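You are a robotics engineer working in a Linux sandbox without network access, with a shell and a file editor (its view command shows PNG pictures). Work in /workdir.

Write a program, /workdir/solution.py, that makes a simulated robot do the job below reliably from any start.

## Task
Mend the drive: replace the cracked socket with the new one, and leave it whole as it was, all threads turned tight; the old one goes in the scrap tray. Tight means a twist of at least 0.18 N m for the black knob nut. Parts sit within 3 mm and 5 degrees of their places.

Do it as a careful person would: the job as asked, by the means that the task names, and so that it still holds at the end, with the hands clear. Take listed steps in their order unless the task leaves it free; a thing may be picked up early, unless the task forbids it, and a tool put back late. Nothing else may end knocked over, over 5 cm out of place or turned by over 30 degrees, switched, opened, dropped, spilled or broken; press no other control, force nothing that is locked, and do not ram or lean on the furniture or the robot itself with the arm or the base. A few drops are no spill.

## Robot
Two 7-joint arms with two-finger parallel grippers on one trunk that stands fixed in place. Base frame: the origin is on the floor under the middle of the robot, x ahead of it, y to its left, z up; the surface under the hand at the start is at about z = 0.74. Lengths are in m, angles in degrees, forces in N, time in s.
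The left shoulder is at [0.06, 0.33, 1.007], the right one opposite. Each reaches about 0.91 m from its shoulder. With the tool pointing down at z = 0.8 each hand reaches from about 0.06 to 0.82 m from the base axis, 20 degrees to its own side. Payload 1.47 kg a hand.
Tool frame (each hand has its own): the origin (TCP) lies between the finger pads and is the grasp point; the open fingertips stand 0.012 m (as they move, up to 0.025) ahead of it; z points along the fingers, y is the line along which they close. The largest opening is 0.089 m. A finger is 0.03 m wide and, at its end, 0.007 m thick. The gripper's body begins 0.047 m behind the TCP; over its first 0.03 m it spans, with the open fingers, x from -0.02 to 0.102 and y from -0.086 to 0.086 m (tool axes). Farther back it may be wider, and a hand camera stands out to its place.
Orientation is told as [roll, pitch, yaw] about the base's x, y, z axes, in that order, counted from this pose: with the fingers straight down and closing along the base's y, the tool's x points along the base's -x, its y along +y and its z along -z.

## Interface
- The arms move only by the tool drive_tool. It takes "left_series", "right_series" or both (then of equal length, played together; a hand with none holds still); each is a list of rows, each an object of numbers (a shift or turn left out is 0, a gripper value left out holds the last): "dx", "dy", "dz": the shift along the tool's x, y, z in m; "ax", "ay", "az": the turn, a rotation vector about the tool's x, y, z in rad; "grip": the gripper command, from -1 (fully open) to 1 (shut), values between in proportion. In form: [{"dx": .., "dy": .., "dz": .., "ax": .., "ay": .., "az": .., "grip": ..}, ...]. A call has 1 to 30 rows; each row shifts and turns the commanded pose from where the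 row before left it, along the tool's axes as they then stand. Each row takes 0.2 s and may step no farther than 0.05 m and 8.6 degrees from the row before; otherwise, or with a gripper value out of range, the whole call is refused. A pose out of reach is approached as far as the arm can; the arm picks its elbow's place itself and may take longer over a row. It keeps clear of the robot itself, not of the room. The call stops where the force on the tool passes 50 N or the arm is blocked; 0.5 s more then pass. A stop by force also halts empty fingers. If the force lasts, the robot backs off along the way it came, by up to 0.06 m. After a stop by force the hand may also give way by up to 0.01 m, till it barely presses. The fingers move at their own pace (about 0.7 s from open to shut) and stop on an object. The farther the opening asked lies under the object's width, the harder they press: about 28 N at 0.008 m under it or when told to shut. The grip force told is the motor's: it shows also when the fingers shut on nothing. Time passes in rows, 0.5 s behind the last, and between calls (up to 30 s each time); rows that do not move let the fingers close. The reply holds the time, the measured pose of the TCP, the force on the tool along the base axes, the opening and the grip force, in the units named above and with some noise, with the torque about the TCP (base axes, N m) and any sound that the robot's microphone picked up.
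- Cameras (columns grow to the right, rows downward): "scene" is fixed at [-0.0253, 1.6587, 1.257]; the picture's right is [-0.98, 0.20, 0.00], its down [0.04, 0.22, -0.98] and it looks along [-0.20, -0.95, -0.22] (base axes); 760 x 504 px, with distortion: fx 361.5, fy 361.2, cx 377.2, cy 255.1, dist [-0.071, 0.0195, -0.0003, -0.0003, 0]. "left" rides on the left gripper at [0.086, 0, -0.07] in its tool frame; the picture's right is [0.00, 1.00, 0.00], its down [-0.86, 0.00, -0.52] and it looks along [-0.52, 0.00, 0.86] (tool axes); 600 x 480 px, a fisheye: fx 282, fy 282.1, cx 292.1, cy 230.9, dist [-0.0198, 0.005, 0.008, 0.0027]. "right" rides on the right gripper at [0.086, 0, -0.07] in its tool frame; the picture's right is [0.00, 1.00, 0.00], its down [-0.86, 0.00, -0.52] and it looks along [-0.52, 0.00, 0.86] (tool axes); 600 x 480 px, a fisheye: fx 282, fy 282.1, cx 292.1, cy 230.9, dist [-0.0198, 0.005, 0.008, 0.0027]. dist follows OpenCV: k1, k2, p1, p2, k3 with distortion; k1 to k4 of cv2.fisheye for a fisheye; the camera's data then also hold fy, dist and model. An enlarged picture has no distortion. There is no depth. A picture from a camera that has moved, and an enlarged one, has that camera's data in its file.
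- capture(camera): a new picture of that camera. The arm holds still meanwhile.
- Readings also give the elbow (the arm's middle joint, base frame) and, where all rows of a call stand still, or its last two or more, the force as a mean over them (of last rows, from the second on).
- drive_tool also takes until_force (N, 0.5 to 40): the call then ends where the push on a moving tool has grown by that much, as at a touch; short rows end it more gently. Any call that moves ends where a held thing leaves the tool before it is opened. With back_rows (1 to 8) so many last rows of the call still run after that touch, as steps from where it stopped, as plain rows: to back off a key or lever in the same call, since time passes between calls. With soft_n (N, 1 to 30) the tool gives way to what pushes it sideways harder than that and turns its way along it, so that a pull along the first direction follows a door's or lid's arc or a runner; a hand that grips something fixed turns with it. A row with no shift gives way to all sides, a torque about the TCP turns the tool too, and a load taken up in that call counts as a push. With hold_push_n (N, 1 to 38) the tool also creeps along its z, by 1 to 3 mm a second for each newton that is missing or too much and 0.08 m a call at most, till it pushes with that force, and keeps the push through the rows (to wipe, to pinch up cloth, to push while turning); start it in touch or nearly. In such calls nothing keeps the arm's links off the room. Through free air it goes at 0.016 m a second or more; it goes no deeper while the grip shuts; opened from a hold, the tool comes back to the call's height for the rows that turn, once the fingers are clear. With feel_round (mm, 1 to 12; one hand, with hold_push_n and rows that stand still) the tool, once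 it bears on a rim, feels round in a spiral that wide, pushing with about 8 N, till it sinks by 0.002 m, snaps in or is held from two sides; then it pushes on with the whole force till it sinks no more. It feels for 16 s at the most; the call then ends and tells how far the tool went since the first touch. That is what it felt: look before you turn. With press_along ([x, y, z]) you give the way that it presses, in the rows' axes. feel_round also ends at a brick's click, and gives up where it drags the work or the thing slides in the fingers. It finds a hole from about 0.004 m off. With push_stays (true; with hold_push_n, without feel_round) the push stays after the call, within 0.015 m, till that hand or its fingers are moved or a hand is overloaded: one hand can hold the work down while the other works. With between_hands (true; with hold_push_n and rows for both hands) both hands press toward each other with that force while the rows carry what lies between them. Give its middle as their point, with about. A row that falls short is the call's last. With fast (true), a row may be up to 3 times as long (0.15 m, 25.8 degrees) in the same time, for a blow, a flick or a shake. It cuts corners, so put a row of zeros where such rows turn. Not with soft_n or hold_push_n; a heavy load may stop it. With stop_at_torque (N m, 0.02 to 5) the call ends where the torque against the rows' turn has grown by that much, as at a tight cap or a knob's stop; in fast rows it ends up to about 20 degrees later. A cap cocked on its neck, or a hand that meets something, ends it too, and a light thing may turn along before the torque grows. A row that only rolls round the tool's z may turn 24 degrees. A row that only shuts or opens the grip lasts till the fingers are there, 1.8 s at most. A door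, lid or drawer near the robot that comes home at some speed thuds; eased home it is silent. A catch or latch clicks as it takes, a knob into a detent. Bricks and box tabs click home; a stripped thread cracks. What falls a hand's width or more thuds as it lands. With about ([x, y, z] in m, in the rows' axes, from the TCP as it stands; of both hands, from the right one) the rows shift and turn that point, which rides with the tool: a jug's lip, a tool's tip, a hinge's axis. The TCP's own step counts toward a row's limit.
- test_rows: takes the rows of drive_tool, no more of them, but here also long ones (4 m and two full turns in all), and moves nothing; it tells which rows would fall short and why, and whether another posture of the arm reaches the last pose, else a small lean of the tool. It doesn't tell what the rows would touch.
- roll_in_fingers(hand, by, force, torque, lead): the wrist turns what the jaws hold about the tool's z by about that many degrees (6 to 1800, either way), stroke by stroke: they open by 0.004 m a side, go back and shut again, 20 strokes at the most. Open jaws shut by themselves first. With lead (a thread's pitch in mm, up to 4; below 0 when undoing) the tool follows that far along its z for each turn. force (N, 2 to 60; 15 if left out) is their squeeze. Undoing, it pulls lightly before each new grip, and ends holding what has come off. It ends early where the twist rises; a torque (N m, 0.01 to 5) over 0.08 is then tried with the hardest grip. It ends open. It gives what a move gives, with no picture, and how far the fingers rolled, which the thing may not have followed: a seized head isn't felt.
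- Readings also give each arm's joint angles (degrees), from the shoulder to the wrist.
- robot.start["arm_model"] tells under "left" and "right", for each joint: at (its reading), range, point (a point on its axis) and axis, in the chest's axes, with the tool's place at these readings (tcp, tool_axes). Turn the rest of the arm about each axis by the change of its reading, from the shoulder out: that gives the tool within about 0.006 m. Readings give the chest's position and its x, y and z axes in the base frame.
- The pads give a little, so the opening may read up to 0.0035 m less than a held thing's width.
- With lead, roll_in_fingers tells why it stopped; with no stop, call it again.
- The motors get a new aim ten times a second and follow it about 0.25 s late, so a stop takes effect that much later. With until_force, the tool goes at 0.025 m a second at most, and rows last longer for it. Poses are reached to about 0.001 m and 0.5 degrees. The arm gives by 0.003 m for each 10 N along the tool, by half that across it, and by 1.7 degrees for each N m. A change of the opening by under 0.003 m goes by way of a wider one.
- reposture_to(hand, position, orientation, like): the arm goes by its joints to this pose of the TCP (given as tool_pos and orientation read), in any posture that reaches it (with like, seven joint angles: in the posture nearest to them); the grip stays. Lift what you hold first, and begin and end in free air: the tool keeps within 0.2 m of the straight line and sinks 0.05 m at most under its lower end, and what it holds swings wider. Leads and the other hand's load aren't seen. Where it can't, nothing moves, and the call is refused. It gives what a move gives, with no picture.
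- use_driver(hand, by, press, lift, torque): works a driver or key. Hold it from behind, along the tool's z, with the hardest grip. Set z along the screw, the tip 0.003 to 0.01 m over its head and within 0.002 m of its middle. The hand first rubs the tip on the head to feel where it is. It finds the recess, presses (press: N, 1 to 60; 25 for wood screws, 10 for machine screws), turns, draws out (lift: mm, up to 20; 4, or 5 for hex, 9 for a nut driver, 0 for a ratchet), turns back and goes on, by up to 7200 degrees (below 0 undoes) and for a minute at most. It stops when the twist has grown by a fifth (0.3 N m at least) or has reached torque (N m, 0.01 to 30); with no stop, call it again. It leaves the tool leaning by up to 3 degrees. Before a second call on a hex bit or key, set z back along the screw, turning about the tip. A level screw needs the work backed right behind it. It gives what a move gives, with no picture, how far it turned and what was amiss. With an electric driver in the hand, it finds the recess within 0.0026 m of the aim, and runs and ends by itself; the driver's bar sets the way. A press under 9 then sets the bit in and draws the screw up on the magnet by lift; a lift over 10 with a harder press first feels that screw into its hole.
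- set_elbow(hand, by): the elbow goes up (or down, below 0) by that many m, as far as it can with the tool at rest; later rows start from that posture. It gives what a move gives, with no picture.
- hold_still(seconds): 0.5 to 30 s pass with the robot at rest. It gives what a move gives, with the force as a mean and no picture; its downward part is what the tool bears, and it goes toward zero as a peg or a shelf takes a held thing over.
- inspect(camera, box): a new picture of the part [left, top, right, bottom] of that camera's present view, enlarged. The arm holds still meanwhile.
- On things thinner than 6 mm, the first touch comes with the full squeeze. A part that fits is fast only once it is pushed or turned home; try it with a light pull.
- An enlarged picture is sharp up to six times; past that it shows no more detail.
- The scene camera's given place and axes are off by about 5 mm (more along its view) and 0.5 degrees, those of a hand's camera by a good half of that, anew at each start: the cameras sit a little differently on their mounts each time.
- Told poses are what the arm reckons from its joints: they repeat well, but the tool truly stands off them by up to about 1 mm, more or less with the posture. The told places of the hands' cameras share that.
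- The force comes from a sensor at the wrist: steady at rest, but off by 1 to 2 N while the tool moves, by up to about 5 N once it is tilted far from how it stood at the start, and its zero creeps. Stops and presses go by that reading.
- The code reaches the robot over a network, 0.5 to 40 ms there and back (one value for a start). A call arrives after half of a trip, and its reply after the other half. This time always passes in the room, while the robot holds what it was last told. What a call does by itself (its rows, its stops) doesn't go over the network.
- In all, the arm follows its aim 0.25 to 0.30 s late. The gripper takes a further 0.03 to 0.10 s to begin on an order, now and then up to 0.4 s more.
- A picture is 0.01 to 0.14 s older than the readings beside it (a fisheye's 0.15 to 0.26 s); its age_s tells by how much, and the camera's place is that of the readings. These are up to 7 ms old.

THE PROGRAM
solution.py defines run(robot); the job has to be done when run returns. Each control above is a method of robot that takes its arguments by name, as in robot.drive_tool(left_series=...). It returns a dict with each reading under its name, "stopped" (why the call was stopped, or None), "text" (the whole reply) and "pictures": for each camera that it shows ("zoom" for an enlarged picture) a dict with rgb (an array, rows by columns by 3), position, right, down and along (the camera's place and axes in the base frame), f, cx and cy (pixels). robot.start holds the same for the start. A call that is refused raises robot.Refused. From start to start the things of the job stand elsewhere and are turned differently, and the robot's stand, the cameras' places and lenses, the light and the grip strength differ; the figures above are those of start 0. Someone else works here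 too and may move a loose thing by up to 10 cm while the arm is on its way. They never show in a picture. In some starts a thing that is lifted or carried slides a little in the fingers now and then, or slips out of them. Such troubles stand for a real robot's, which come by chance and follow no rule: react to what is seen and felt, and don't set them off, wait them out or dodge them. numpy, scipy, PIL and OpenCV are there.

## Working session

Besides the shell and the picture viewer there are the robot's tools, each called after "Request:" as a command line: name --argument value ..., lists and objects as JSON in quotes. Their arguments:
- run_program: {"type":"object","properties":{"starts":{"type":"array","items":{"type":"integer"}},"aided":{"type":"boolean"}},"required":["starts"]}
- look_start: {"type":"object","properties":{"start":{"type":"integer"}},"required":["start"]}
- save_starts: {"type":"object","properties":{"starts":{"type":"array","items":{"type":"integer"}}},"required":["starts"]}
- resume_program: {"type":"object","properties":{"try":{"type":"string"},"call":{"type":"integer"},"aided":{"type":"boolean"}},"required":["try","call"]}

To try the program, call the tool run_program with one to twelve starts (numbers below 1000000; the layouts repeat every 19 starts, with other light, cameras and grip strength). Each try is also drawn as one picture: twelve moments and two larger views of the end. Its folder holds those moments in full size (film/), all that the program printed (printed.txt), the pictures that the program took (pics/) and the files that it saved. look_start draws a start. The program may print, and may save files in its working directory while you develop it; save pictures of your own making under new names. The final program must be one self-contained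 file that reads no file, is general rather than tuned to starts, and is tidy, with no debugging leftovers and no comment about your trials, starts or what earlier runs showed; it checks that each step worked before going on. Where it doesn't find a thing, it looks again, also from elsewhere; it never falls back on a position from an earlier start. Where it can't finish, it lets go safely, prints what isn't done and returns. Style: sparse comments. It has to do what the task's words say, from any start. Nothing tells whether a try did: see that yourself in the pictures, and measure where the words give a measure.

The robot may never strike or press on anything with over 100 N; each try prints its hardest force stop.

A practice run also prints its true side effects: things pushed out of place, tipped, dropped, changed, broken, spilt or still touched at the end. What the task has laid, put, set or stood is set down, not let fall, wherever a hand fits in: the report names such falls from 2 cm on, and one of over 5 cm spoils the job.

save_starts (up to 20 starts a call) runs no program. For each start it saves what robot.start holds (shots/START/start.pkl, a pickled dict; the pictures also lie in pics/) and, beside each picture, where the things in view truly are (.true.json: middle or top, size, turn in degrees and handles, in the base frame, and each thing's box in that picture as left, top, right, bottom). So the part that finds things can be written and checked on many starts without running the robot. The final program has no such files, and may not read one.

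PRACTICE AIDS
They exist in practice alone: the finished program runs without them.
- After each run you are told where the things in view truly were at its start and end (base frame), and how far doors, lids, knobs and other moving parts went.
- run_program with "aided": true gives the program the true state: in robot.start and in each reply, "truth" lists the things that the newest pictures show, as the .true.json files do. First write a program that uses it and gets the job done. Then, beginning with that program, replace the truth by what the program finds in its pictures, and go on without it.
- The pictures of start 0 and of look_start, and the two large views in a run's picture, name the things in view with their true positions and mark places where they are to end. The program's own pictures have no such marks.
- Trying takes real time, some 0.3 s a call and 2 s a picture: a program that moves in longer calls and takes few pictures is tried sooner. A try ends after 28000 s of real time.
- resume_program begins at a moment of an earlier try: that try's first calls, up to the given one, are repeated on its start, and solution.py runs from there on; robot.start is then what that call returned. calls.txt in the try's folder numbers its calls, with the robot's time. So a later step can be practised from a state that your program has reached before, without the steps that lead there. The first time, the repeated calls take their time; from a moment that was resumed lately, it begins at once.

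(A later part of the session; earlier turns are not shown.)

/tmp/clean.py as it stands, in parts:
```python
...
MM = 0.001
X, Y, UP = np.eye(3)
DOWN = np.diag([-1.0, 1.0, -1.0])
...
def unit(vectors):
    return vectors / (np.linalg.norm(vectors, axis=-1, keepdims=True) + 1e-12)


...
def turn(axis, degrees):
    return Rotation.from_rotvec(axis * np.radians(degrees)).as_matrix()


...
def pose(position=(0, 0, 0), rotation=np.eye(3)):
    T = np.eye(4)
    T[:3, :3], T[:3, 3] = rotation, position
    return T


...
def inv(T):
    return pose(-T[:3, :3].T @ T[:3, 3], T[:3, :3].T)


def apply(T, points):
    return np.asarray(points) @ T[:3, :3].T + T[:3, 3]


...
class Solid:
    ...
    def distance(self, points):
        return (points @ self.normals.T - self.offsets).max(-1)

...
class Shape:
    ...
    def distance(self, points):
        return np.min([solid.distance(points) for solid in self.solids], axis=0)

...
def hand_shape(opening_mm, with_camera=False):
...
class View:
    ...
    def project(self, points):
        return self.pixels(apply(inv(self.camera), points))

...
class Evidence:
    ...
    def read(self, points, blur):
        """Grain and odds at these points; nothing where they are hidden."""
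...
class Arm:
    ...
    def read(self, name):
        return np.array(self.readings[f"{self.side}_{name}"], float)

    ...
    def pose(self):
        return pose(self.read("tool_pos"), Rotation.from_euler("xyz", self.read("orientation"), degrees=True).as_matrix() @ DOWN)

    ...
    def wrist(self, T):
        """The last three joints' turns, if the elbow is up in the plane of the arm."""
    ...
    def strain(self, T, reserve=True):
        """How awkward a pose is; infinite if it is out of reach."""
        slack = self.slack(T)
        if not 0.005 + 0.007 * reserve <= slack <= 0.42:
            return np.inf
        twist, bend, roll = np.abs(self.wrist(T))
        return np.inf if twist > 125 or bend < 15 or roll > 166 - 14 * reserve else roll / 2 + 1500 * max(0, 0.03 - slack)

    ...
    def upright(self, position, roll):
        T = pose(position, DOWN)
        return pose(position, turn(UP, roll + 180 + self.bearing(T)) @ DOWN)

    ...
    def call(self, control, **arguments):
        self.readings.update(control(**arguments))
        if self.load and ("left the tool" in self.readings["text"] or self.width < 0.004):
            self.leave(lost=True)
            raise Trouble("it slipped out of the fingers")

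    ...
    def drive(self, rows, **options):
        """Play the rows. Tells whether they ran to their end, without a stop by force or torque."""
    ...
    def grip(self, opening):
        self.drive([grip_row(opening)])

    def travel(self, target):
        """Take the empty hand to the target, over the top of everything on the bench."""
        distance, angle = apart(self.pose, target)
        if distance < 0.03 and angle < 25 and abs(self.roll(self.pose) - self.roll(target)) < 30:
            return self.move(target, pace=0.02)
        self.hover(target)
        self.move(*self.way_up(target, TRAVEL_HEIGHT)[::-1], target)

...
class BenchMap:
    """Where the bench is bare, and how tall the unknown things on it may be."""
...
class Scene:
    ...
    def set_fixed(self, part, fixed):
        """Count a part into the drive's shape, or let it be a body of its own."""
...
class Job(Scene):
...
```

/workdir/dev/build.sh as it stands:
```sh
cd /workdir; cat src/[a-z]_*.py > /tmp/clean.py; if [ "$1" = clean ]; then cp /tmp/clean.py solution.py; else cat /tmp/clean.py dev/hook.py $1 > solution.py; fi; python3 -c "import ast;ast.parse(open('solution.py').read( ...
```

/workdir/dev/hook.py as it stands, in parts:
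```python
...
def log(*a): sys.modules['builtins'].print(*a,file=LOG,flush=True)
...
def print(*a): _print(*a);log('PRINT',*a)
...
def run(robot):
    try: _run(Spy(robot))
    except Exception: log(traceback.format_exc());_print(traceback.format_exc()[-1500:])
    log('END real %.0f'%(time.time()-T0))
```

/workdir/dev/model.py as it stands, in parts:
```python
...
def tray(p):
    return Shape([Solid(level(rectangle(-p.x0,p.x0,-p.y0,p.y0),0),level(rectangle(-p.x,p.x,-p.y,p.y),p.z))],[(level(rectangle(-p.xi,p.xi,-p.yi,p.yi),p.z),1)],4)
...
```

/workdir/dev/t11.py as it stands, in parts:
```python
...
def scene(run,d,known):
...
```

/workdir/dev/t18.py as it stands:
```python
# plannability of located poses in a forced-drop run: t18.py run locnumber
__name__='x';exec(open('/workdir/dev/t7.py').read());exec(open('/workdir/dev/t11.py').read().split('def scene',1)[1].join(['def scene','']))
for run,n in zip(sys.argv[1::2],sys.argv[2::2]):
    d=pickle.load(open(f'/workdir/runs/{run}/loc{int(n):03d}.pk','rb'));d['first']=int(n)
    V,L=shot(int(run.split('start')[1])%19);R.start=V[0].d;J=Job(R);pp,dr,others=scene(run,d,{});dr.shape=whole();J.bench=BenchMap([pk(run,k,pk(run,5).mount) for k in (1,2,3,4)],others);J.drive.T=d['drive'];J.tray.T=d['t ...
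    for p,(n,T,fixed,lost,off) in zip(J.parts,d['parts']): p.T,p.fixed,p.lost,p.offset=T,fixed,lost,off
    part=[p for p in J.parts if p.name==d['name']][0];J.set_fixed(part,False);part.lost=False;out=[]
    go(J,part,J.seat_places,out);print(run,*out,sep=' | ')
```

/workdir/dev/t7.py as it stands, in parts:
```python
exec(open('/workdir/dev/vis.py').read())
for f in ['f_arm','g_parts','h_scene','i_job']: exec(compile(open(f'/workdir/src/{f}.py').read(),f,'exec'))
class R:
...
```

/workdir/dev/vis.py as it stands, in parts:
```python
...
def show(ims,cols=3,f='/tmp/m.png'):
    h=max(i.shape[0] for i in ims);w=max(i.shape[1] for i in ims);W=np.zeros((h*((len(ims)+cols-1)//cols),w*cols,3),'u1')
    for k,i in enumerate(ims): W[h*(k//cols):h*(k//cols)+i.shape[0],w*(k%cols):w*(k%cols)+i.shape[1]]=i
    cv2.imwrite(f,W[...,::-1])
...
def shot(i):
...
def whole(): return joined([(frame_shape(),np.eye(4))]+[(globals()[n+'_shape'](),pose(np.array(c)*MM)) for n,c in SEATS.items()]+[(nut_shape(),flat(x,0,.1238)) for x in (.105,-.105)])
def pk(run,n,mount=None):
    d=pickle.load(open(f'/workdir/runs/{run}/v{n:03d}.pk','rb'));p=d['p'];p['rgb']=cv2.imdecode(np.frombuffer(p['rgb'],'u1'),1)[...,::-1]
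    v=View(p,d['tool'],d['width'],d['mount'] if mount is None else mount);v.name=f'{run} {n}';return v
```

```bash
cd /workdir && grep "stopped in row.*TOUCH" runs/022_start122/log.txt | sed -n '/c44[0-9]/,$p' | cut -c1-200 | sed -E 's/ +/ /g'; sed -n 935,1000p runs/022_start124/log.txt | grep -v "^     true" | cut -c1-250 | sed -E 's/ +/ /g'
```

```text
 c441 drive l t789 n16 {'until_force': 5.0} p[580.3 140.6 777.1] o[-0.2 -5.3 50.1] F[-0.1 0.1 0.9] M[ 0. -0.03 0. ] w28.4 q[ 21 30 0 110 -8 38 -102] stopped in row 15 (left hand): T
 c470 drive l t838 n16 {'until_force': 5.0} p[582.8 142.7 781. ] o[-0.6 -0.7 49.5] F[ 0.3 -0.1 0.9] M[0.04 0.01 0. ] w28.4 q[ 16 30 4 109 -4 40 -108] stopped in row 15 (left hand): TOUC
 c499 drive l t887 n16 {'until_force': 5.0} p[581.1 141.7 781.2] o[-0.2 -0.7 49. ] F[-0.7 0.4 1. ] M[-0.01 -0.1 0.04] w27.5 q[ 16 30 4 109 -4 41 -108] stopped in row 14 (left hand): T
 c528 drive l t937 n16 {'until_force': 5.0} p[581.2 143.3 780.7] o[ 0.1 -1. 48.7] F[0.1 0.3 0.8] M[-0.05 0. 0.02] w27.5 q[ 16 30 4 109 -5 41 -108] stopped in row 15 (left hand): TOUC
 c557 drive l t987 n16 {'until_force': 5.0} p[581.7 143.3 781.1] o[-0.3 -0.3 49.4] F[-0.2 0.6 0.6] M[-0.06 -0.03 0.03] w28.4 q[ 16 30 4 109 -4 41 -108] stopped in row 14 (left hand): T
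 c586 drive l t1036 n16 {'until_force': 5.0} p[581.1 143.5 781. ] o[-0.1 -0.9 49.1] F[-0.6 0.8 1.3] M[-0.08 -0.08 0.04] w27.5 q[ 16 30 4 109 -4 41 -108] stopped in row 14 (left hand): 
 c615 drive l t1086 n16 {'until_force': 5.0} p[583. 142.4 781.2] o[-0.6 -0.5 49.5] F[-0.1 0.6 1.2] M[-0.08 -0.05 0.01] w27.5 q[ 16 30 4 109 -3 40 -108] stopped in row 15 (left hand): 
 c644 drive l t1137 n16 {'until_force': 5.0} p[581.4 140.3 776.9] o[-0.3 -5.6 49.1] F[-0.5 0.6 1.1] M[-0.07 -0.07 0.03] w28.1 q[ 21 30 0 110 -9 38 -103] stopped in row 15 (left hand): 
 c673 drive l t1187 n16 {'until_force': 5.0} p[582. 142.8 780.9] o[ 0. -1. 48.9] F[-0.1 0.8 0.6] M[-0.12 -0.02 0.02] w28.4 q[ 16 30 4 108 -4 41 -108] stopped in row 14 (left hand): 
 c702 drive l t1237 n16 {'until_force': 5.0} p[582.2 143. 781. ] o[-0.4 -0.6 49.2] F[0.1 0.4 0.8] M[-0.06 -0.01 0.03] w28.1 q[ 15 30 5 109 -4 41 -108] stopped in row 14 (left hand): TOU
 c731 drive l t1287 n16 {'until_force': 5.0} p[581.9 142.6 781.1] o[-0.3 -0.6 48.7] F[-0.1 0.3 0.8] M[-0.04 -0.03 0.01] w27.5 q[ 16 30 4 109 -4 41 -109] stopped in row 14 (left hand): 
 c760 drive l t1338 n16 {'until_force': 5.0} p[582. 142.1 780.9] o[-0.1 -0.8 48.6] F[-0.1 0.3 0.8] M[-0.03 -0.01 0.03] w28.4 q[ 16 30 4 108 -4 41 -108] stopped in row 14 (left hand): 
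 c789 drive l t1388 n16 {'until_force': 5.0} p[581.8 142.3 781. ] o[-0.2 -0.7 48.6] F[ 0.1 -0.1 1.3] M[ 0. -0.05 0. ] w28.1 q[ 17 30 4 109 -4 41 -109] stopped in row 15 (left hand): 
 c320 drive l t571 n1 p[575. 161. 844.9] o[ -0.6 5. -174.1] F[0.11 0.12 0.54] M[ 0. 0.02 -0.01] w76.7 q[ 21 19 -2 114 -3 42 27] 
 c321 drive l t573 n7 p[569.9 160.4 915.1] o[ -0.1 4.4 -174.6] F[0.3 0.1 0.2] M[-0.03 0.07 -0.01] w76.7 q[ 21 13 -2 111 -2 52 26] 
 fit [55] drive m0.82 [573.88 190.64 740.79] y-84.7 t0.1 d[-0.38 0.07 -0.09 -0.08 0.07 0.04] | new socket m0.84 [576.8 161.2 817.85] y-84.6 t0.6 d[ 0.44 0.41 -1.31 -0.01 0.02 0.38] | 
> carry keeper (real 810)
> drag keeper (real 810)
PRINT keeper: no hand can get at it
> recover (real 817)
 c323 drive l t582 n3 p[567.2 160.7 944.8] o[ -0.1 4.4 -174.6] F[ 0.3 -0.1 0.6] M[-0.01 0.05 -0.02] w76.7 q[ 21 10 -2 109 -2 57 26] 
 c324 drive l t582 n2 p[567.2 160.6 979.7] o[ -0.1 4.4 -174.6] F[-0.1 0. 0.5] M[-0.02 0. -0.02] w76.7 q[ 21 9 -2 105 -2 62 25] 
 c325 repos l t585 n0 p[ 560.9 438.7 1020.2] o[ 0. -0.1 -54.5] F[0.2 0.3 0.3] M[-0.05 0.03 -0.01] w76.7 q[ -8 7 -5 100 1 73 113] 
 c326 drive l t586 n3 p[ 560.8 438.9 1020.4] o[ 0. -0.1 -55. ] F[ 0.3 -0.01 0.46] M[-0.01 0.01 0. ] w76.7 q[ -8 7 -5 100 1 73 112] 
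 c328 repos l t589 n0 p[ 591.8 425.9 1019.8] o[ 0. -0.1 -170. ] F[ 0.6 -0.1 0.9] M[-0.01 0.08 -0.01] w76.7 q[-12 12 2 93 -1 75 0] 
 c329 drive l t590 n3 p[ 592. 425.7 1019.9] o[ 0. -0.1 -169.9] F[0.24 0.04 0.39] M[-0.06 0.01 -0.01] w76.7 q[-12 12 2 93 -1 75 0] 
 c331 repos l t594 n0 p[ 567.7 402.7 1020.4] o[ 0.2 0.1 75.1] F[ 0.5 -0.1 0. ] M[-0.01 0.1 -0.02] w76.7 q[ -13 7 5 100 -1 74 -113] 
 c332 drive l t595 n3 p[ 566.2 402.8 1019.9] o[-0.1 0. 75.3] F[ 0.3 -0.02 0.45] M[-0.01 0.05 -0.02] w76.7 q[ -13 6 5 100 -1 73 -112] 
 search [56, 57, 58] s3.11 [572.09 423.97 740.1 ] y115.9 t2.2; s3.11 [572.21 424.14 740.4 ] y116.2 t3.0; 6s
 c334 repos l t602 n0 p[561.6 402.1 980.5] o[-0.1 0. 75.3] F[ 0. -0.2 0.3] M[ 0.01 0. -0.01] w76.7 q[ -13 7 5 107 -1 66 -112] 
 c335 drive l t603 n4 p[562.1 402.4 916.2] o[ 0. 0. 75.3] F[0.2 0.1 0.6] M[-0.04 0.02 0. ] w76.7 q[ -13 10 5 113 -1 57 -112] 
 c337 drive l t604 n3 p[561.6 402.2 979.8] o[-0.1 0. 75.3] F[0.2 0.2 0.3] M[-0.05 0.02 -0.02] w76.7 q[ -13 6 5 107 -1 66 -112] 
 c338 repos l t608 n0 p[586.8 425.1 979.8] o[ 0.2 -0.1 -169.6] F[ 0.5 -0.1 0.5] M[ 0. 0.07 -0.01] w76.7 q[ -7 12 -4 100 1 68 0] 
 c339 drive l t609 n4 p[586.3 425.3 916.6] o[ -0.1 0.1 -169.9] F[ 0.3 -0.3 0.6] M[0.02 0.04 0. ] w76.7 q[ -7 15 -3 107 1 58 -1] 
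 c341 drive l t610 n3 p[586.4 425.2 980.3] o[ -0.1 0.2 -169.9] F[0.2 0. 0.1] M[-0.02 0.02 -0.02] w76.7 q[ -7 12 -4 100 1 68 -1] 
 c342 repos l t613 n0 p[554.8 437.9 980.3] o[ 0.3 0. -54.5] F[0.4 0. 0.4] M[-0.01 0.05 -0.01] w76.7 q[ -1 6 -12 107 1 66 112] 
 c343 drive l t614 n4 p[555.3 438. 915.8] o[ -0.5 -0.1 -55.1] F[0.2 0.4 0.3] M[-0.08 0.01 0. ] w76.7 q[ -1 10 -12 113 3 57 110] 
 search [59, 60, 61] s3.99 [572.01 423.02 741.87] y116.2 t0.5; s3.99 [571.99 422.95 741.93] y116.3 t0.5; 6s
 settle True m0.96 [572.17 422.56 742.02] y116.2 t0.9
NOTE located True keeper [572.17 422.56 742.02] y-63.8 t0.9 m0.96 {[0.572, 0.423, 0.75] y-64.0 t0 z[0.74, 0.76]} loc061
> drag keeper (real 860)
 c345 drive l t629 n3 p[555.5 438.1 980.5] o[ -0.4 -0.2 -55.1] F[0.1 0.4 0.4] M[-0.08 0.03 -0.01] w76.7 q[ -1 7 -12 106 2 67 111] 
 c346 repos l t630 n0 p[577.7 424.4 979.8] o[ -0.2 0.1 -75.2] F[0.1 0.6 0.6] M[-0.1 0.03 -0.01] w76.7 q[ -6 10 -4 102 1 68 94] 
 c347 drive l t632 n6 p[577.2 425.3 826.9] o[ 0.2 0. -75.1] F[0.4 0.2 0.3] M[-0.05 0.05 -0.01] w76.7 q[ -6 21 -4 114 2 44 93] 
 c348 drive l t633 n1 p[578.3 425.1 827. ] o[ 0.3 0. -74.7] F[0.22 0.19 0.32] M[-0.02 0.04 0. ] w2.9 q[ -6 21 -4 114 2 44 93] 
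 c349 drive l t636 n10 {'until_force': 3} p[577.5 424.3 786. ] o[ 0.2 -0.1 -75.2] F[0. 0.2 0.5] M[-0.08 -0.01 -0.01] w2.9 q[ -6 25 -4 116 3 39 92] stopped in row 10 (left hand): TOUCH 
TRUE MOVED keeper block [572. 423. 750. -64. 0.] [529. 424. 750. -64. 0.]
TRUE MOVED drive motor [626. 366. 804. 1. 0.] [683. 384. 776. -80. 88.]
TRUE MOVED drive leaflet [809. 175. 873. -86. 0.] [837. 172. 873. -93. 0.]
 c350 drive l t641 n25 {'hold_push_n': 5} p[499.1 424.8 785.4] o[ 0.5 -0.1 -75.2] F[1.2 0.1 5.5] M[-0.12 -0.06 0.01] w1.1 q[ -7 14 -6 134 3 32 91] 
 c351 drive l t643 n4 p[497.5 424.7 812.7] o[ 0.1 0. -75.3] F[0. 0. 0.2] M[-0.02 0.01 -0.02] w2.9 q[ -6 10 -6 133 2 37 91] 
 c352 drive l t644 n1 p[497.4 424.6 812.8] o[ 0.1 0. -75.3] F[0.19 0.19 0.33] M[-0.03 0.04 -0.02] w74.5 q[ -6 10 -6 133 2 37 91] 
 c353 drive l t646 n5 p[496.9 424.9 979.7] o[ 0.2 0. -75.3] F[0.3 0.1 0.3] M[-0.05 0.05 -0.01] w74.5 q[ -6 -5 -6 120 0 64 93] 
 c354 repos l t647 n0 p[ 480.7 438.4 1020.2] o[ 0.3 -0.1 -52.7] F[0.3 0.1 0.9] M[-0.03 0.04 -0.01] w74.5 q[-14 -9 0 118 0 71 113] 
 c355 drive l t648 n3 p[ 479.6 438.3 1020.1] o[ -0.2 0.2 -53.2] F[0.18 0.1 0.45] M[-0.02 0.02 -0.02] w74.5 q[-14 -8 0 117 0 71 112] 
 c357 repos l t651 n0 p[ 512. 426.7 1020.6] o[ 0. 0. -168.1] F[-0.1 0.1 0.2] M[-0.04 0. 0. ] w74.5 q[ -8 -3 -4 112 0 72 0] 
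 c358 drive l t652 n3 p[ 512.1 426.8 1019.3] o[ 0. 0. -168.] F[0.12 0.36 0.11] M[-0.08 0. 0. ] w74.5 q[ -8 -3 -4 112 0 71 0] 
 c360 repos l t655 n0 p[ 487.9 403.2 1019.4] o[-0.2 0. 77.2] F[ 0.1 0.2 -0.1] M[-0.04 0.02 -0.01] w74.5 q[ -8 -9 -1 118 0 71 -112] 
 c361 drive l t656 n3 p[ 487.2 402.9 1020.9] o[ 0.2 0.1 77.2] F[0.02 0.12 0.21] M[-0.05 0. 0. ] w74.5 q[ -8 -8 -1 117 0 72 -112] 
 search [62, 63, 64] s2.95 [528.25 423.14 739.44] y115.8 t0.7; s2.95 [527.99 423.35 739.99] y115.8 t1.1; 6s
 c363 repos l t664 n0 p[518.4 402.3 980.2] o[ 0.2 0.1 76.3] F[-0.2 0.1 0.1] M[-0.04 -0.02 -0.02] w74.5 q[ -8 -1 -1 116 0 65 -113] 
 c364 drive l t665 n4 p[517.4 401.4 915.9] o[-0.3 -0.1 75.8] F[ 0.1 -0.3 -0.1] M[ 0.02 0.04 -0.02] w74.5 q[ -8 2 -1 124 0 54 -113] 
 c366 drive l t666 n3 p[517.6 401.4 980.3] o[-0.4 -0.1 75.8] F[0.2 0.2 0.4] M[-0.05 0.04 -0.01] w74.5 q[ -8 -2 -1 117 0 65 -113] 
 c367 repos l t669 n0 p[542.3 425.4 980.5] o[ 0. 0. -168.8] F[0.3 0.2 0.3] M[-0.05 0.05 -0.02] w74.5 q[ -8 4 -3 110 0 66 0] 
 c368 drive l t671 n4 p[542.9 425.3 915.8] o[ 0. -0.1 -168.9] F[0.4 0.4 0.3] M[-0.08 0.07 0. ] w74.5 q[ -8 7 -3 117 1 56 0] 
 c370 drive l t672 n3 p[542.5 425. 980.5] o[ 0. 0. -168.9] F[0.4 0.4 0.2] M[-0.08 0.07 -0.02] w74.5 q[ -8 4 -3 110 0 66 0] 
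 c371 repos l t675 n0 p[511.1 437.2 979.9] o[ 0. 0. -53.9] F[0.4 0.3 0.1] M[-0.05 0.06 -0.01] w74.5 q[ -8 -2 -6 116 0 65 113] 
 c372 drive l t676 n4 p[510.7 437.6 916.5] o[ 0. 0. -54.] F[-0.1 0.4 0.3] M[-0.08 -0.01 -0.01] w74.5 q[ -8 2 -6 123 0 55 112] 
 search [65, 66, 67] s4.06 [528.15 423.38 741.33] y116.2 t0.5; s4.06 [528.14 423.39 741.33] y116.2 t0.6; 6s
 settle True m0.98 [528.31 422.79 741.17] y116.1 t1.3
NOTE located True keeper [528.31 422.79 741.17] y-63.9 t1.3 m0.98 {[0.528, 0.423, 0.75] y-64.0 t0 z[0.74, 0.76]} loc067
> drag keeper (real 922)
 c374 drive l t686 n3 p[510.8 437.7 980. ] o[ 0. 0. -54.] F[0.3 0.5 0.6] M[-0.1 0.05 0. ] w74.5 q[ -8 -2 -6 117 0 65 113] 
 c375 repos l t692 n0 p[533.6 424.9 980.4] o[-0.1 -0.1 45.1] F[0.1 0.2 0.3] M[-0.05 0.02 -0.01] w74.5 q[ -7 2 -4 112 0 65 -146] 
 c376 drive l t694 n6 p[533.5 424.9 825.4] o[ 0.1 0.2 45.1] F[ 0.1 -0.2 0.3] M[0.01 0.03 0. ] w74.5 q[ -8 14 -4 124 1 42 -147] 
 c377 drive l t695 n1 p[533.5 424.9 825.6] o[ 0.1 0.1 45.1] F[0.06 0.02 0.17] M[0. 0.01 0.01] w3.2 q[ -8 14 -4 124 1 42 -147] 
 c378 drive l t698 n10 {'until_force': 3} p[533.2 425.1 785.4] o[ 0.1 0.1 45.1] F[0. 0.2 0.2] M[-0.05 0.02 0. ] w0.0 q[ -8 19 -3 126 2 36 -148] stopped in row 10 (left hand): TOUCH 
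TRUE MOVED keeper block [528. 423. 750. -64. 0.] [521. 417. 750. -64. 0.]
```

```bash
cd /workdir && cat > /tmp/a.py <<'E'
import sys;sys.argv=['x']
exec(open('/workdir/dev/t18.py').read())
def load(run,n):
    d=pickle.load(open(f'/workdir/runs/{run}/loc{int(n):03d}.pk','rb'));d['first']=int(n)
    V,L=shot(int(run.split('start')[1])%19);R.start=V[0].d;J=Job(R);pp,dr,others=scene(run,d,{});dr.shape=whole();J.bench=BenchMap([pk(run,k,pk(run,5).mount) for k in (1,2,3,4)],others);J.drive.T=d['drive'];J.tray.T=d['tray'];J.tray.lost=False
    for p,(n,T,fixed,lost,off) in zip(J.parts,d['parts']): p.T,p.fixed,p.lost,p.offset=T,fixed,lost,off
    part=[p for p in J.parts if p.name==d['name']][0];J.set_fixed(part,False);part.lost=False
    return J,part
def tool(p,o): return pose(np.array(p)*1e-3,Rotation.from_euler('xyz',o,degrees=True).as_matrix()@DOWN)
E
cat /tmp/a.py > dev/t19.py; cat >> /tmp/a.py <<'E'
J,part=load('022_start122',90)
for p,o in (((580.3,140.6,777.1),(-.2,-5.3,50.1)),((582,142.8,780.9),(0,-1,48.9))):
    T=tool(p,o);P=apply(inv(T)@J.drive.T,J.drive.shape.skin)*1e3;h=hand_shape(28,True)
    d=h.distance(P/1e3)*1e3;k=np.argsort(d)[:400:40];print(np.c_[P[k],d[k]].round(1))
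    print((apply(inv(T)@J.drive.T,np.array([[44,-58.5,122],[62.5,-58.5,122]])*1e-3)*1e3).round(1))
E
python3 /tmp/a.py; ls runs/022_start122 | head -20; ls runs/022_start122/film
```

```text
[[-48.7 -25.7 -61.3  10.7]
 [-30.8 -11.3  27.4  15.3]
 [-40.6 -13.3  28.3  25.1]
 [-46.9 -25.9  28.9  31.4]
 [-72.9  -9.2 -53.9  34.9]
 [-72.6  10.5 -29.3  36.7]
 [-79.   -6.1 -38.9  41. ]
 [-81.9 -18.9 -45.4  43.9]
 [-83.5 -15.3 -63.2  45.5]
 [-84.8 -16.2 -31.6  46.8]]
[[-50.6  -7.7 -81.2]
 [-50.2 -26.2 -81.3]]
[[-41.5 -25.2 -76.2   3.5]
 [-51.   25.3 -74.1  13. ]
 [-59.   43.2 -75.7  21. ]
 [-40.  -12.6  28.9  24.5]
 [-69.1  -7.3 -47.8  31.1]
 [-72.2 -16.9 -54.5  34.2]
 [-67.2  42.  -30.7  35.3]
 [-75.9 -13.6 -60.   37.9]
 [-75.6  79.1 -26.   40. ]
 [-78.8  93.6 -69.2  41.6]]
[[-41.6  -6.7 -81.1]
 [-41.6 -25.2 -81.1]]
calls.txt
film
film.png
loc042.pk
loc074.pk
loc090.pk
loc097.pk
loc104.pk
loc111.pk
loc118.pk
loc125.pk
loc132.pk
loc139.pk
loc146.pk
loc153.pk
loc160.pk
loc167.pk
log.txt
pics
printed.txt
00_0s.png
01_48s.png
02_94s.png
03_140s.png
04_224s.png
05_318s.png
06_485s.png
07_669s.png
08_831s.png
09_980s.png
10_1209s.png
11_1395s.png
```

```bash
cd /workdir && cat > dev/x_hand.py <<'E'
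def steps(self):
    def test():
        L,Rr=self.arms
        k=0
        # right hand looks horizontally toward +y, left hand hangs in front of it
        Rt=np.c_[UP,np.cross(unit(np.array([.3,1,-.1])),UP),unit(np.array([.3,1,-.1]))];Rt[:,1]=unit(Rt[:,1]);Rt[:,0]=np.cross(Rt[:,1],Rt[:,2])
        L.travel(L.upright((.5,.25,1.0),0))
        look=pose((.42,-.12,1.2),Rt@turn(Y,0))
        log(Rr.strain(look),Rr.wrist(look))
        a=Rotation.from_matrix(look[:3,:3]@DOWN).as_euler('xyz',degrees=True)
        Rr.call(self.robot.reposture_to,hand='right',position=look[:3,3].tolist(),orientation=a.tolist())
        for yaw in (-15,-60,-105,-150,165,120,75,30):
            for w in (0.089,0.028) if yaw in (-15,75,-105) else (0.028,):
                T=pose((.5,.2,1.0),turn(UP,yaw)@DOWN)
                if L.strain(T)==np.inf: continue
                L.travel(T);L.grip(w)
                v=Rr.look(apply(L.pose,np.array(list(product((-.1,.1),(-.1,.1),(.02,-.28))))))
                pickle.dump((v.n,L.pose,L.width),open('h%02d.pk'%k,'wb'));k+=1
    yield "test", test
Job.steps=steps
E
bash dev/build.sh dev/x_hand.py
```

```text
1878 solution.py
```

Request:
run_program --starts '[2]' --aided true

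```text
start 2: the program ran to its end; ended at 50 s after 41 calls; force stops 0; side effects: none; picture: runs/023_start2/film.png
truly, at the start (base frame, m): drive frame middle [0.601, 0.149, 0.805], turned -81.0 degrees; new socket middle [0.424, 0.09, 0.752], turned -81.0 degrees; keeper block middle [0.614, 0.102, 0.846], turned -81.0 degrees; drive motor middle [0.588, 0.176, 0.816], turned -81.0 degrees; pulley guard middle [0.607, 0.15, 0.872], turned -81.0 degrees; tension spring pack middle [0.564, 0.116, 0.864], turned -81.0 degrees; black knob nut middle [0.592, 0.254, 0.873], turned -81.0 degrees; black knob nut middle [0.623, 0.046, 0.873], turned -81.0 degrees; cracked socket middle [0.612, 0.121, 0.828], turned -81.0 degrees; scrap tray top [0.553, -0.223, 0.744], turned -86.0 degrees; scrap tray middle [0.553, -0.223, 0.752], turned -89.0 degrees
truly, at the end (base frame, m): drive frame middle [0.601, 0.149, 0.805], turned -81.0 degrees; new socket middle [0.424, 0.09, 0.752], turned -81.0 degrees; keeper block middle [0.614, 0.102, 0.846], turned -81.0 degrees; drive motor middle [0.588, 0.176, 0.816], turned -81.0 degrees; pulley guard middle [0.607, 0.15, 0.872], turned -81.0 degrees; tension spring pack middle [0.564, 0.116, 0.864], turned -81.0 degrees; black knob nut middle [0.592, 0.254, 0.873], turned -81.0 degrees; black knob nut middle [0.623, 0.046, 0.873], turned -81.0 degrees; cracked socket middle [0.612, 0.121, 0.828], turned -81.0 degrees; scrap tray top [0.553, -0.223, 0.744], turned -86.0 degrees
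The drive is mended.
```

```bash
cd /workdir && cat dev/vis.py | head -50; cat > dev/t20.py <<'E'
exec(open('/workdir/dev/vis.py').read())
ims=[]
for k in map(int,sys.argv[1:]):
    n,T,w=pickle.load(open('/workdir/runs/023_start2/h%02d.pk'%k,'rb'));v=pk('023_start2',n)
    im=(255*(v.rgb/255)**0.6).astype('u1');s=640/im.shape[0];im=cv2.resize(im,None,fx=s,fy=s,interpolation=cv2.INTER_CUBIC)
    for so in hand_shape(round(w*1e3),True).solids:
        c=so.corners;n2=len(c)//2
        for a,b in [(i,(i+1)%n2) for i in range(n2)]+[(n2+i,n2+(i+1)%n2) for i in range(n2)]+[(i,i+n2) for i in range(n2)]:
            u=v.project(apply(T,c[[a,b]]))*s;cv2.line(im,tuple(u[0].astype(int).tolist()),tuple(u[1].astype(int).tolist()),(255,0,0),1,cv2.LINE_AA)
    cam=apply(inv(T),v.picture['position']);im=np.ascontiguousarray(im[::-1,::-1]);cv2.putText(im,'%d cam %s'%(k,(cam*1e3).round()),(5,15),0,.5,(255,255,0),1);ims.append(im)
show(ims,3)
E
ls runs/023_start2/h*; python3 dev/t20.py 0 1 2 3 4 5
```

```text
import pickle,glob,os,sys,time
for f in ['a_head','b_solid','c_parts','d_view','e_find']:
    if os.path.exists(f'/workdir/src/{f}.py'): exec(compile(open(f'/workdir/src/{f}.py').read(),f,'exec'))
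np.set_printoptions(precision=2,suppress=True,linewidth=200)
def tool_of(d,side): return pose(d[side+'_tool_pos'],Rotation.from_euler('xyz',d[side+'_orientation'],degrees=True).as_matrix()@DOWN)
def load(f,mount,side=None):
    d=pickle.load(open(f,'rb'));side=side or d['side']
    p=d['pictures'].get(side) or d['pictures']['zoom']
    v=View(p,tool_of(d,side),d[side+'_grip_width'],mount);v.d=d;v.name=f[-22:];return v
def overlay(v,bodies,z=1,grip=False):
    im=(255*(v.rgb/255)**0.7).astype('u1');im=cv2.resize(im,None,fx=z,fy=z,interpolation=cv2.INTER_CUBIC)
    cols=[(255,0,0),(255,255,0),(0,255,255),(255,0,255),(0,255,0),(255,128,0),(128,128,255),(255,255,255)]
    for i,b in enumerate(bodies):
        if not hasattr(b.shape,'points'): continue
        P,_=v.outline(b,bodies)
        for u in (v.project(apply(b.world(v.tool),P))+.5)*z-.5: cv2.circle(im,(int(u[0]*16),int(u[1]*16)),14,cols[i%8],-1,cv2.LINE_AA,4)
    if grip:
        for s in v.hand.solids:
            for a,b,*_ in s.edges():
                u=v.project(apply(v.tool,np.linspace(a,b,12)))*z
                if np.abs(u).max()<3000: cv2.polylines(im,[u.astype('i4')],False,(0,255,0))
    im=np.ascontiguousarray(im[::-1,::-1]);cv2.putText(im,getattr(v,'name',''),(3,14),0,.45,(255,255,0))
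    return im
def show(ims,cols=3,f='/tmp/m.png'):
    h=max(i.shape[0] for i in ims);w=max(i.shape[1] for i in ims);W=np.zeros((h*((len(ims)+cols-1)//cols),w*cols,3),'u1')
    for k,i in enumerate(ims): W[h*(k//cols):h*(k//cols)+i.shape[0],w*(k%cols):w*(k%cols)+i.shape[1]]=i
    cv2.imwrite(f,W[...,::-1])
def pstr(T): return '%s yaw %.2f tilt %.2f'%(T[:3,3]*1000,yaw_of(T),tilt_of(T))
def ortho(v,T,z,xr,yr,res=0.2):
    xs=np.arange(*xr,res);ys=np.arange(*yr,res)[::-1]
    X=np.stack([*np.meshgrid(xs,ys),np.full((len(ys),len(xs)),z)],-1)*MM
    u=v.project(apply(T,X)).astype('f4')
    im=cv2.remap((255*(v.rgb/255)**0.7).astype('u1'),u,None,cv2.INTER_LINEAR)
    for x in range(int(np.ceil(xr[0]/10))*10,int(xr[1]),10):
        i=int(round((x-xr[0])/res));im[::4,i]=(255,0,0);cv2.putText(im,str(x),(i+2,10),0,.35,(255,255,0))
    for y in range(int(np.ceil(yr[0]/10))*10,int(yr[1]),10):
        i=int(round((ys[0]-y)/res))
        if 0<=i<len(ys): im[i,::4]=(255,0,0);cv2.putText(im,str(y),(0,i-2),0,.35,(255,255,0))
    return im

import json
def shot(i):
    d=pickle.load(open(f'/workdir/shots/{i}/start.pkl','rb'));L={}
    for c in ('left','right','scene'):
        for f in glob.glob(f'/workdir/shots/{i}/pics/*_{c}.true.json'):
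            for t in (lambda j: j if isinstance(j,list) else j['things'])(json.load(open(f))):
                if 'centre' in t: L[t['name']]=flat(*t['centre'][:2],.74,t['yaw'])
    V=[View(d['pictures'][s],tool_of(d,s),d[s+'_grip_width'],np.zeros(6)) for s in ('left','right')]
    for v,s in zip(V,'LR'): v.name=f'{i}{s}';v.d=d
    if 'drive frame' in L: L['drive frame']=L['drive frame']@flat(0,.007,0)
runs/023_start2/h00.pk
runs/023_start2/h01.pk
runs/023_start2/h02.pk
runs/023_start2/h03.pk
runs/023_start2/h04.pk
runs/023_start2/h05.pk
runs/023_start2/h06.pk
runs/023_start2/h07.pk
runs/023_start2/h08.pk
```

View /tmp/m.png

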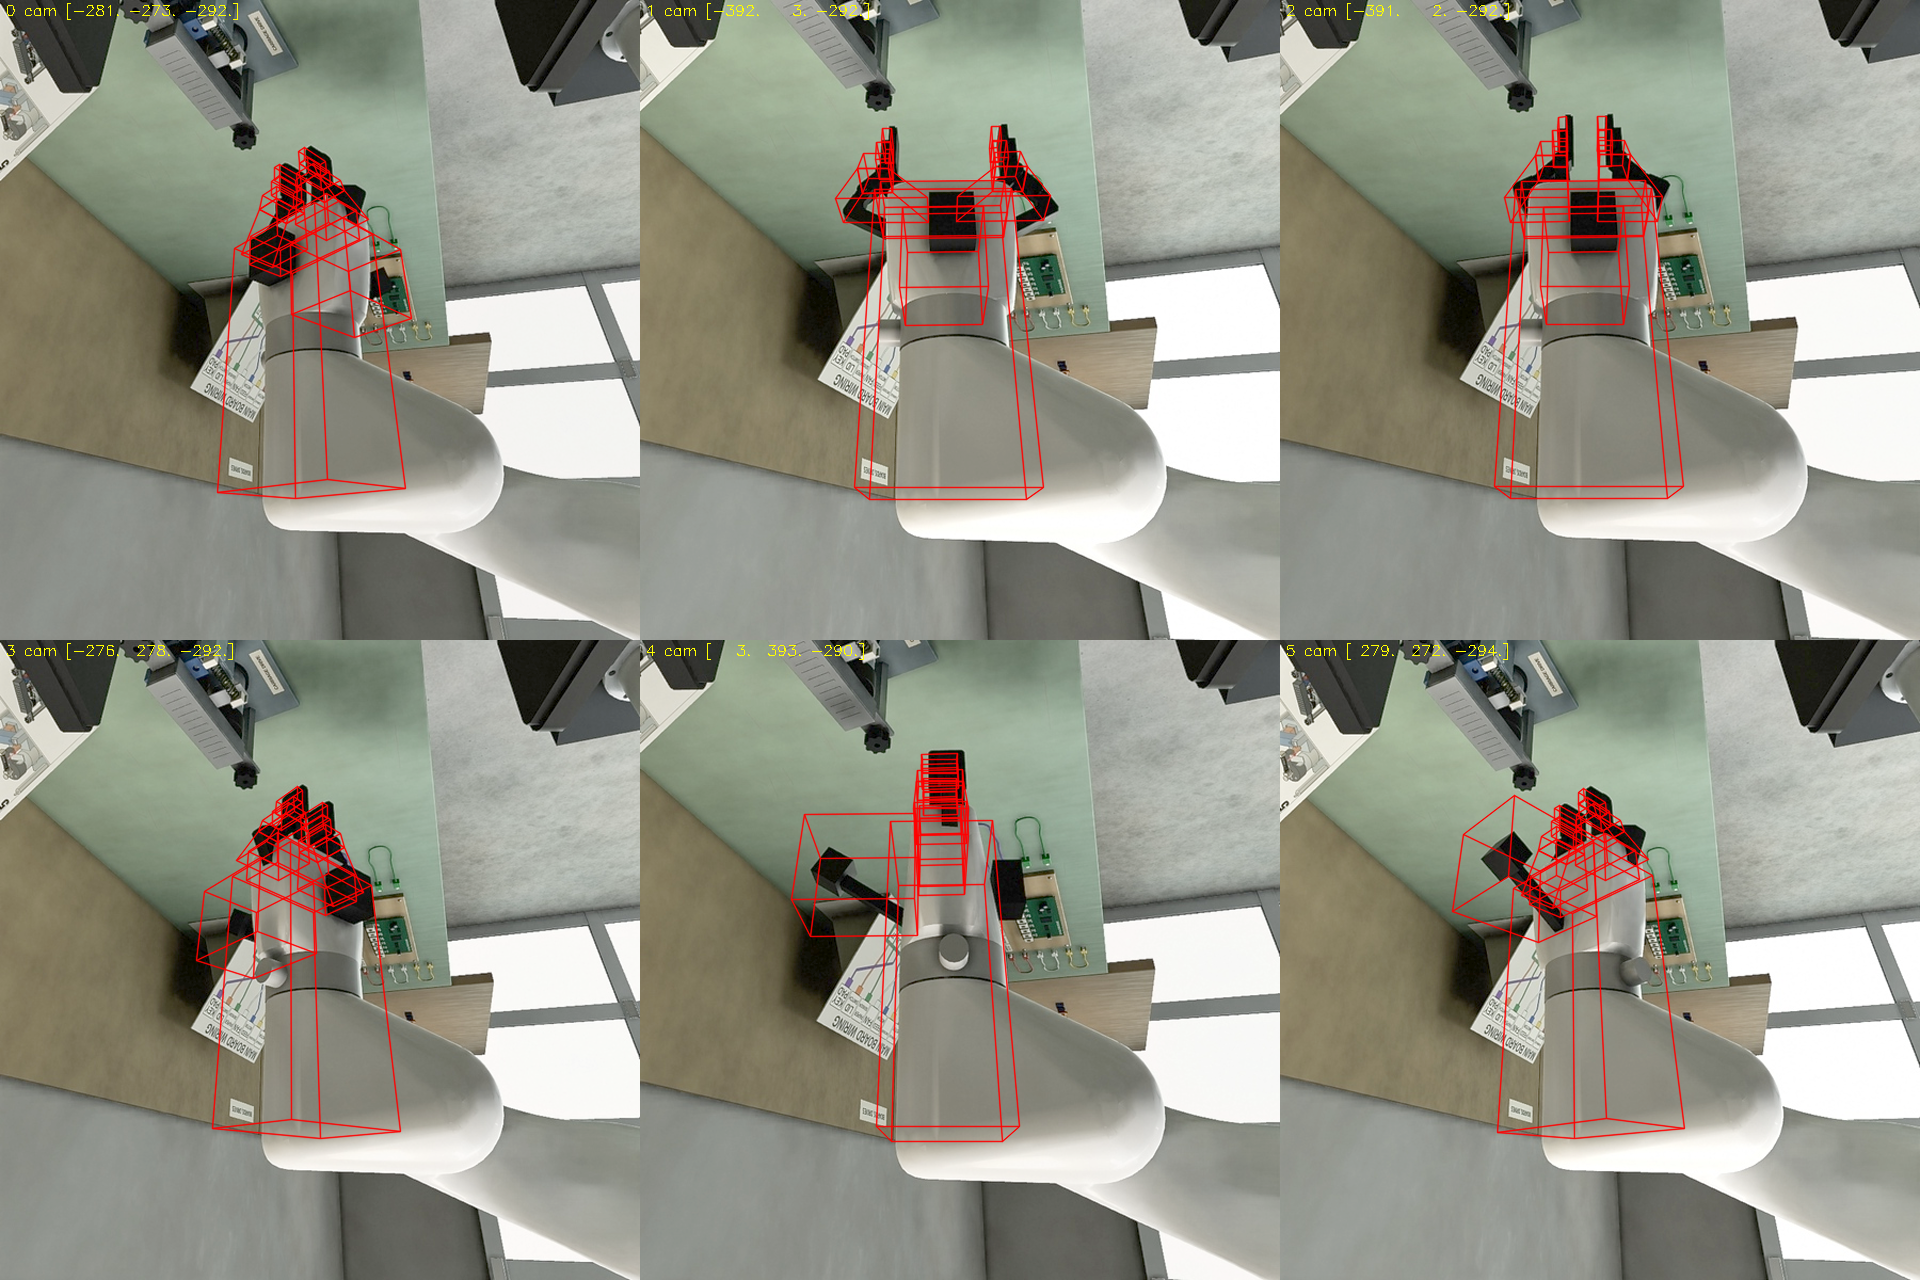

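```bash
cd /workdir && cat > /tmp/b.py <<'E'
exec(open('/workdir/dev/vis.py').read())
ims=[]
for k,plane,val in ((4,1,18),(2,0,-56),(2,0,0),(1,0,0)):
    n,T,w=pickle.load(open('/workdir/runs/023_start2/h%02d.pk'%k,'rb'));v=pk('023_start2',n)
    res=.4;a=np.arange(-115,115,res);z=np.arange(-200,40,res);A,Z=np.meshgrid(a,z)
    P=np.stack([A,A*0+val,Z] if plane==1 else [A*0+val,A,Z],-1)*MM
    im=cv2.remap((255*(v.rgb/255)**0.6).astype('u1'),v.project(apply(T,P)).astype('f4'),None,cv2.INTER_CUBIC)
    for x in range(-100,101,20): i=int((x+115)/res);im[::4,i]=(255,0,0);cv2.putText(im,str(x),(i+2,10),0,.35,(255,255,0))
    for y in range(-180,40,20): i=int((y+200)/res);im[i,::4]=(255,0,0);cv2.putText(im,str(y),(0,i-2),0,.35,(255,255,0))
    ims.append(im)
show(ims,2)
E
python3 /tmp/b.py
```

```text
(no output)
```

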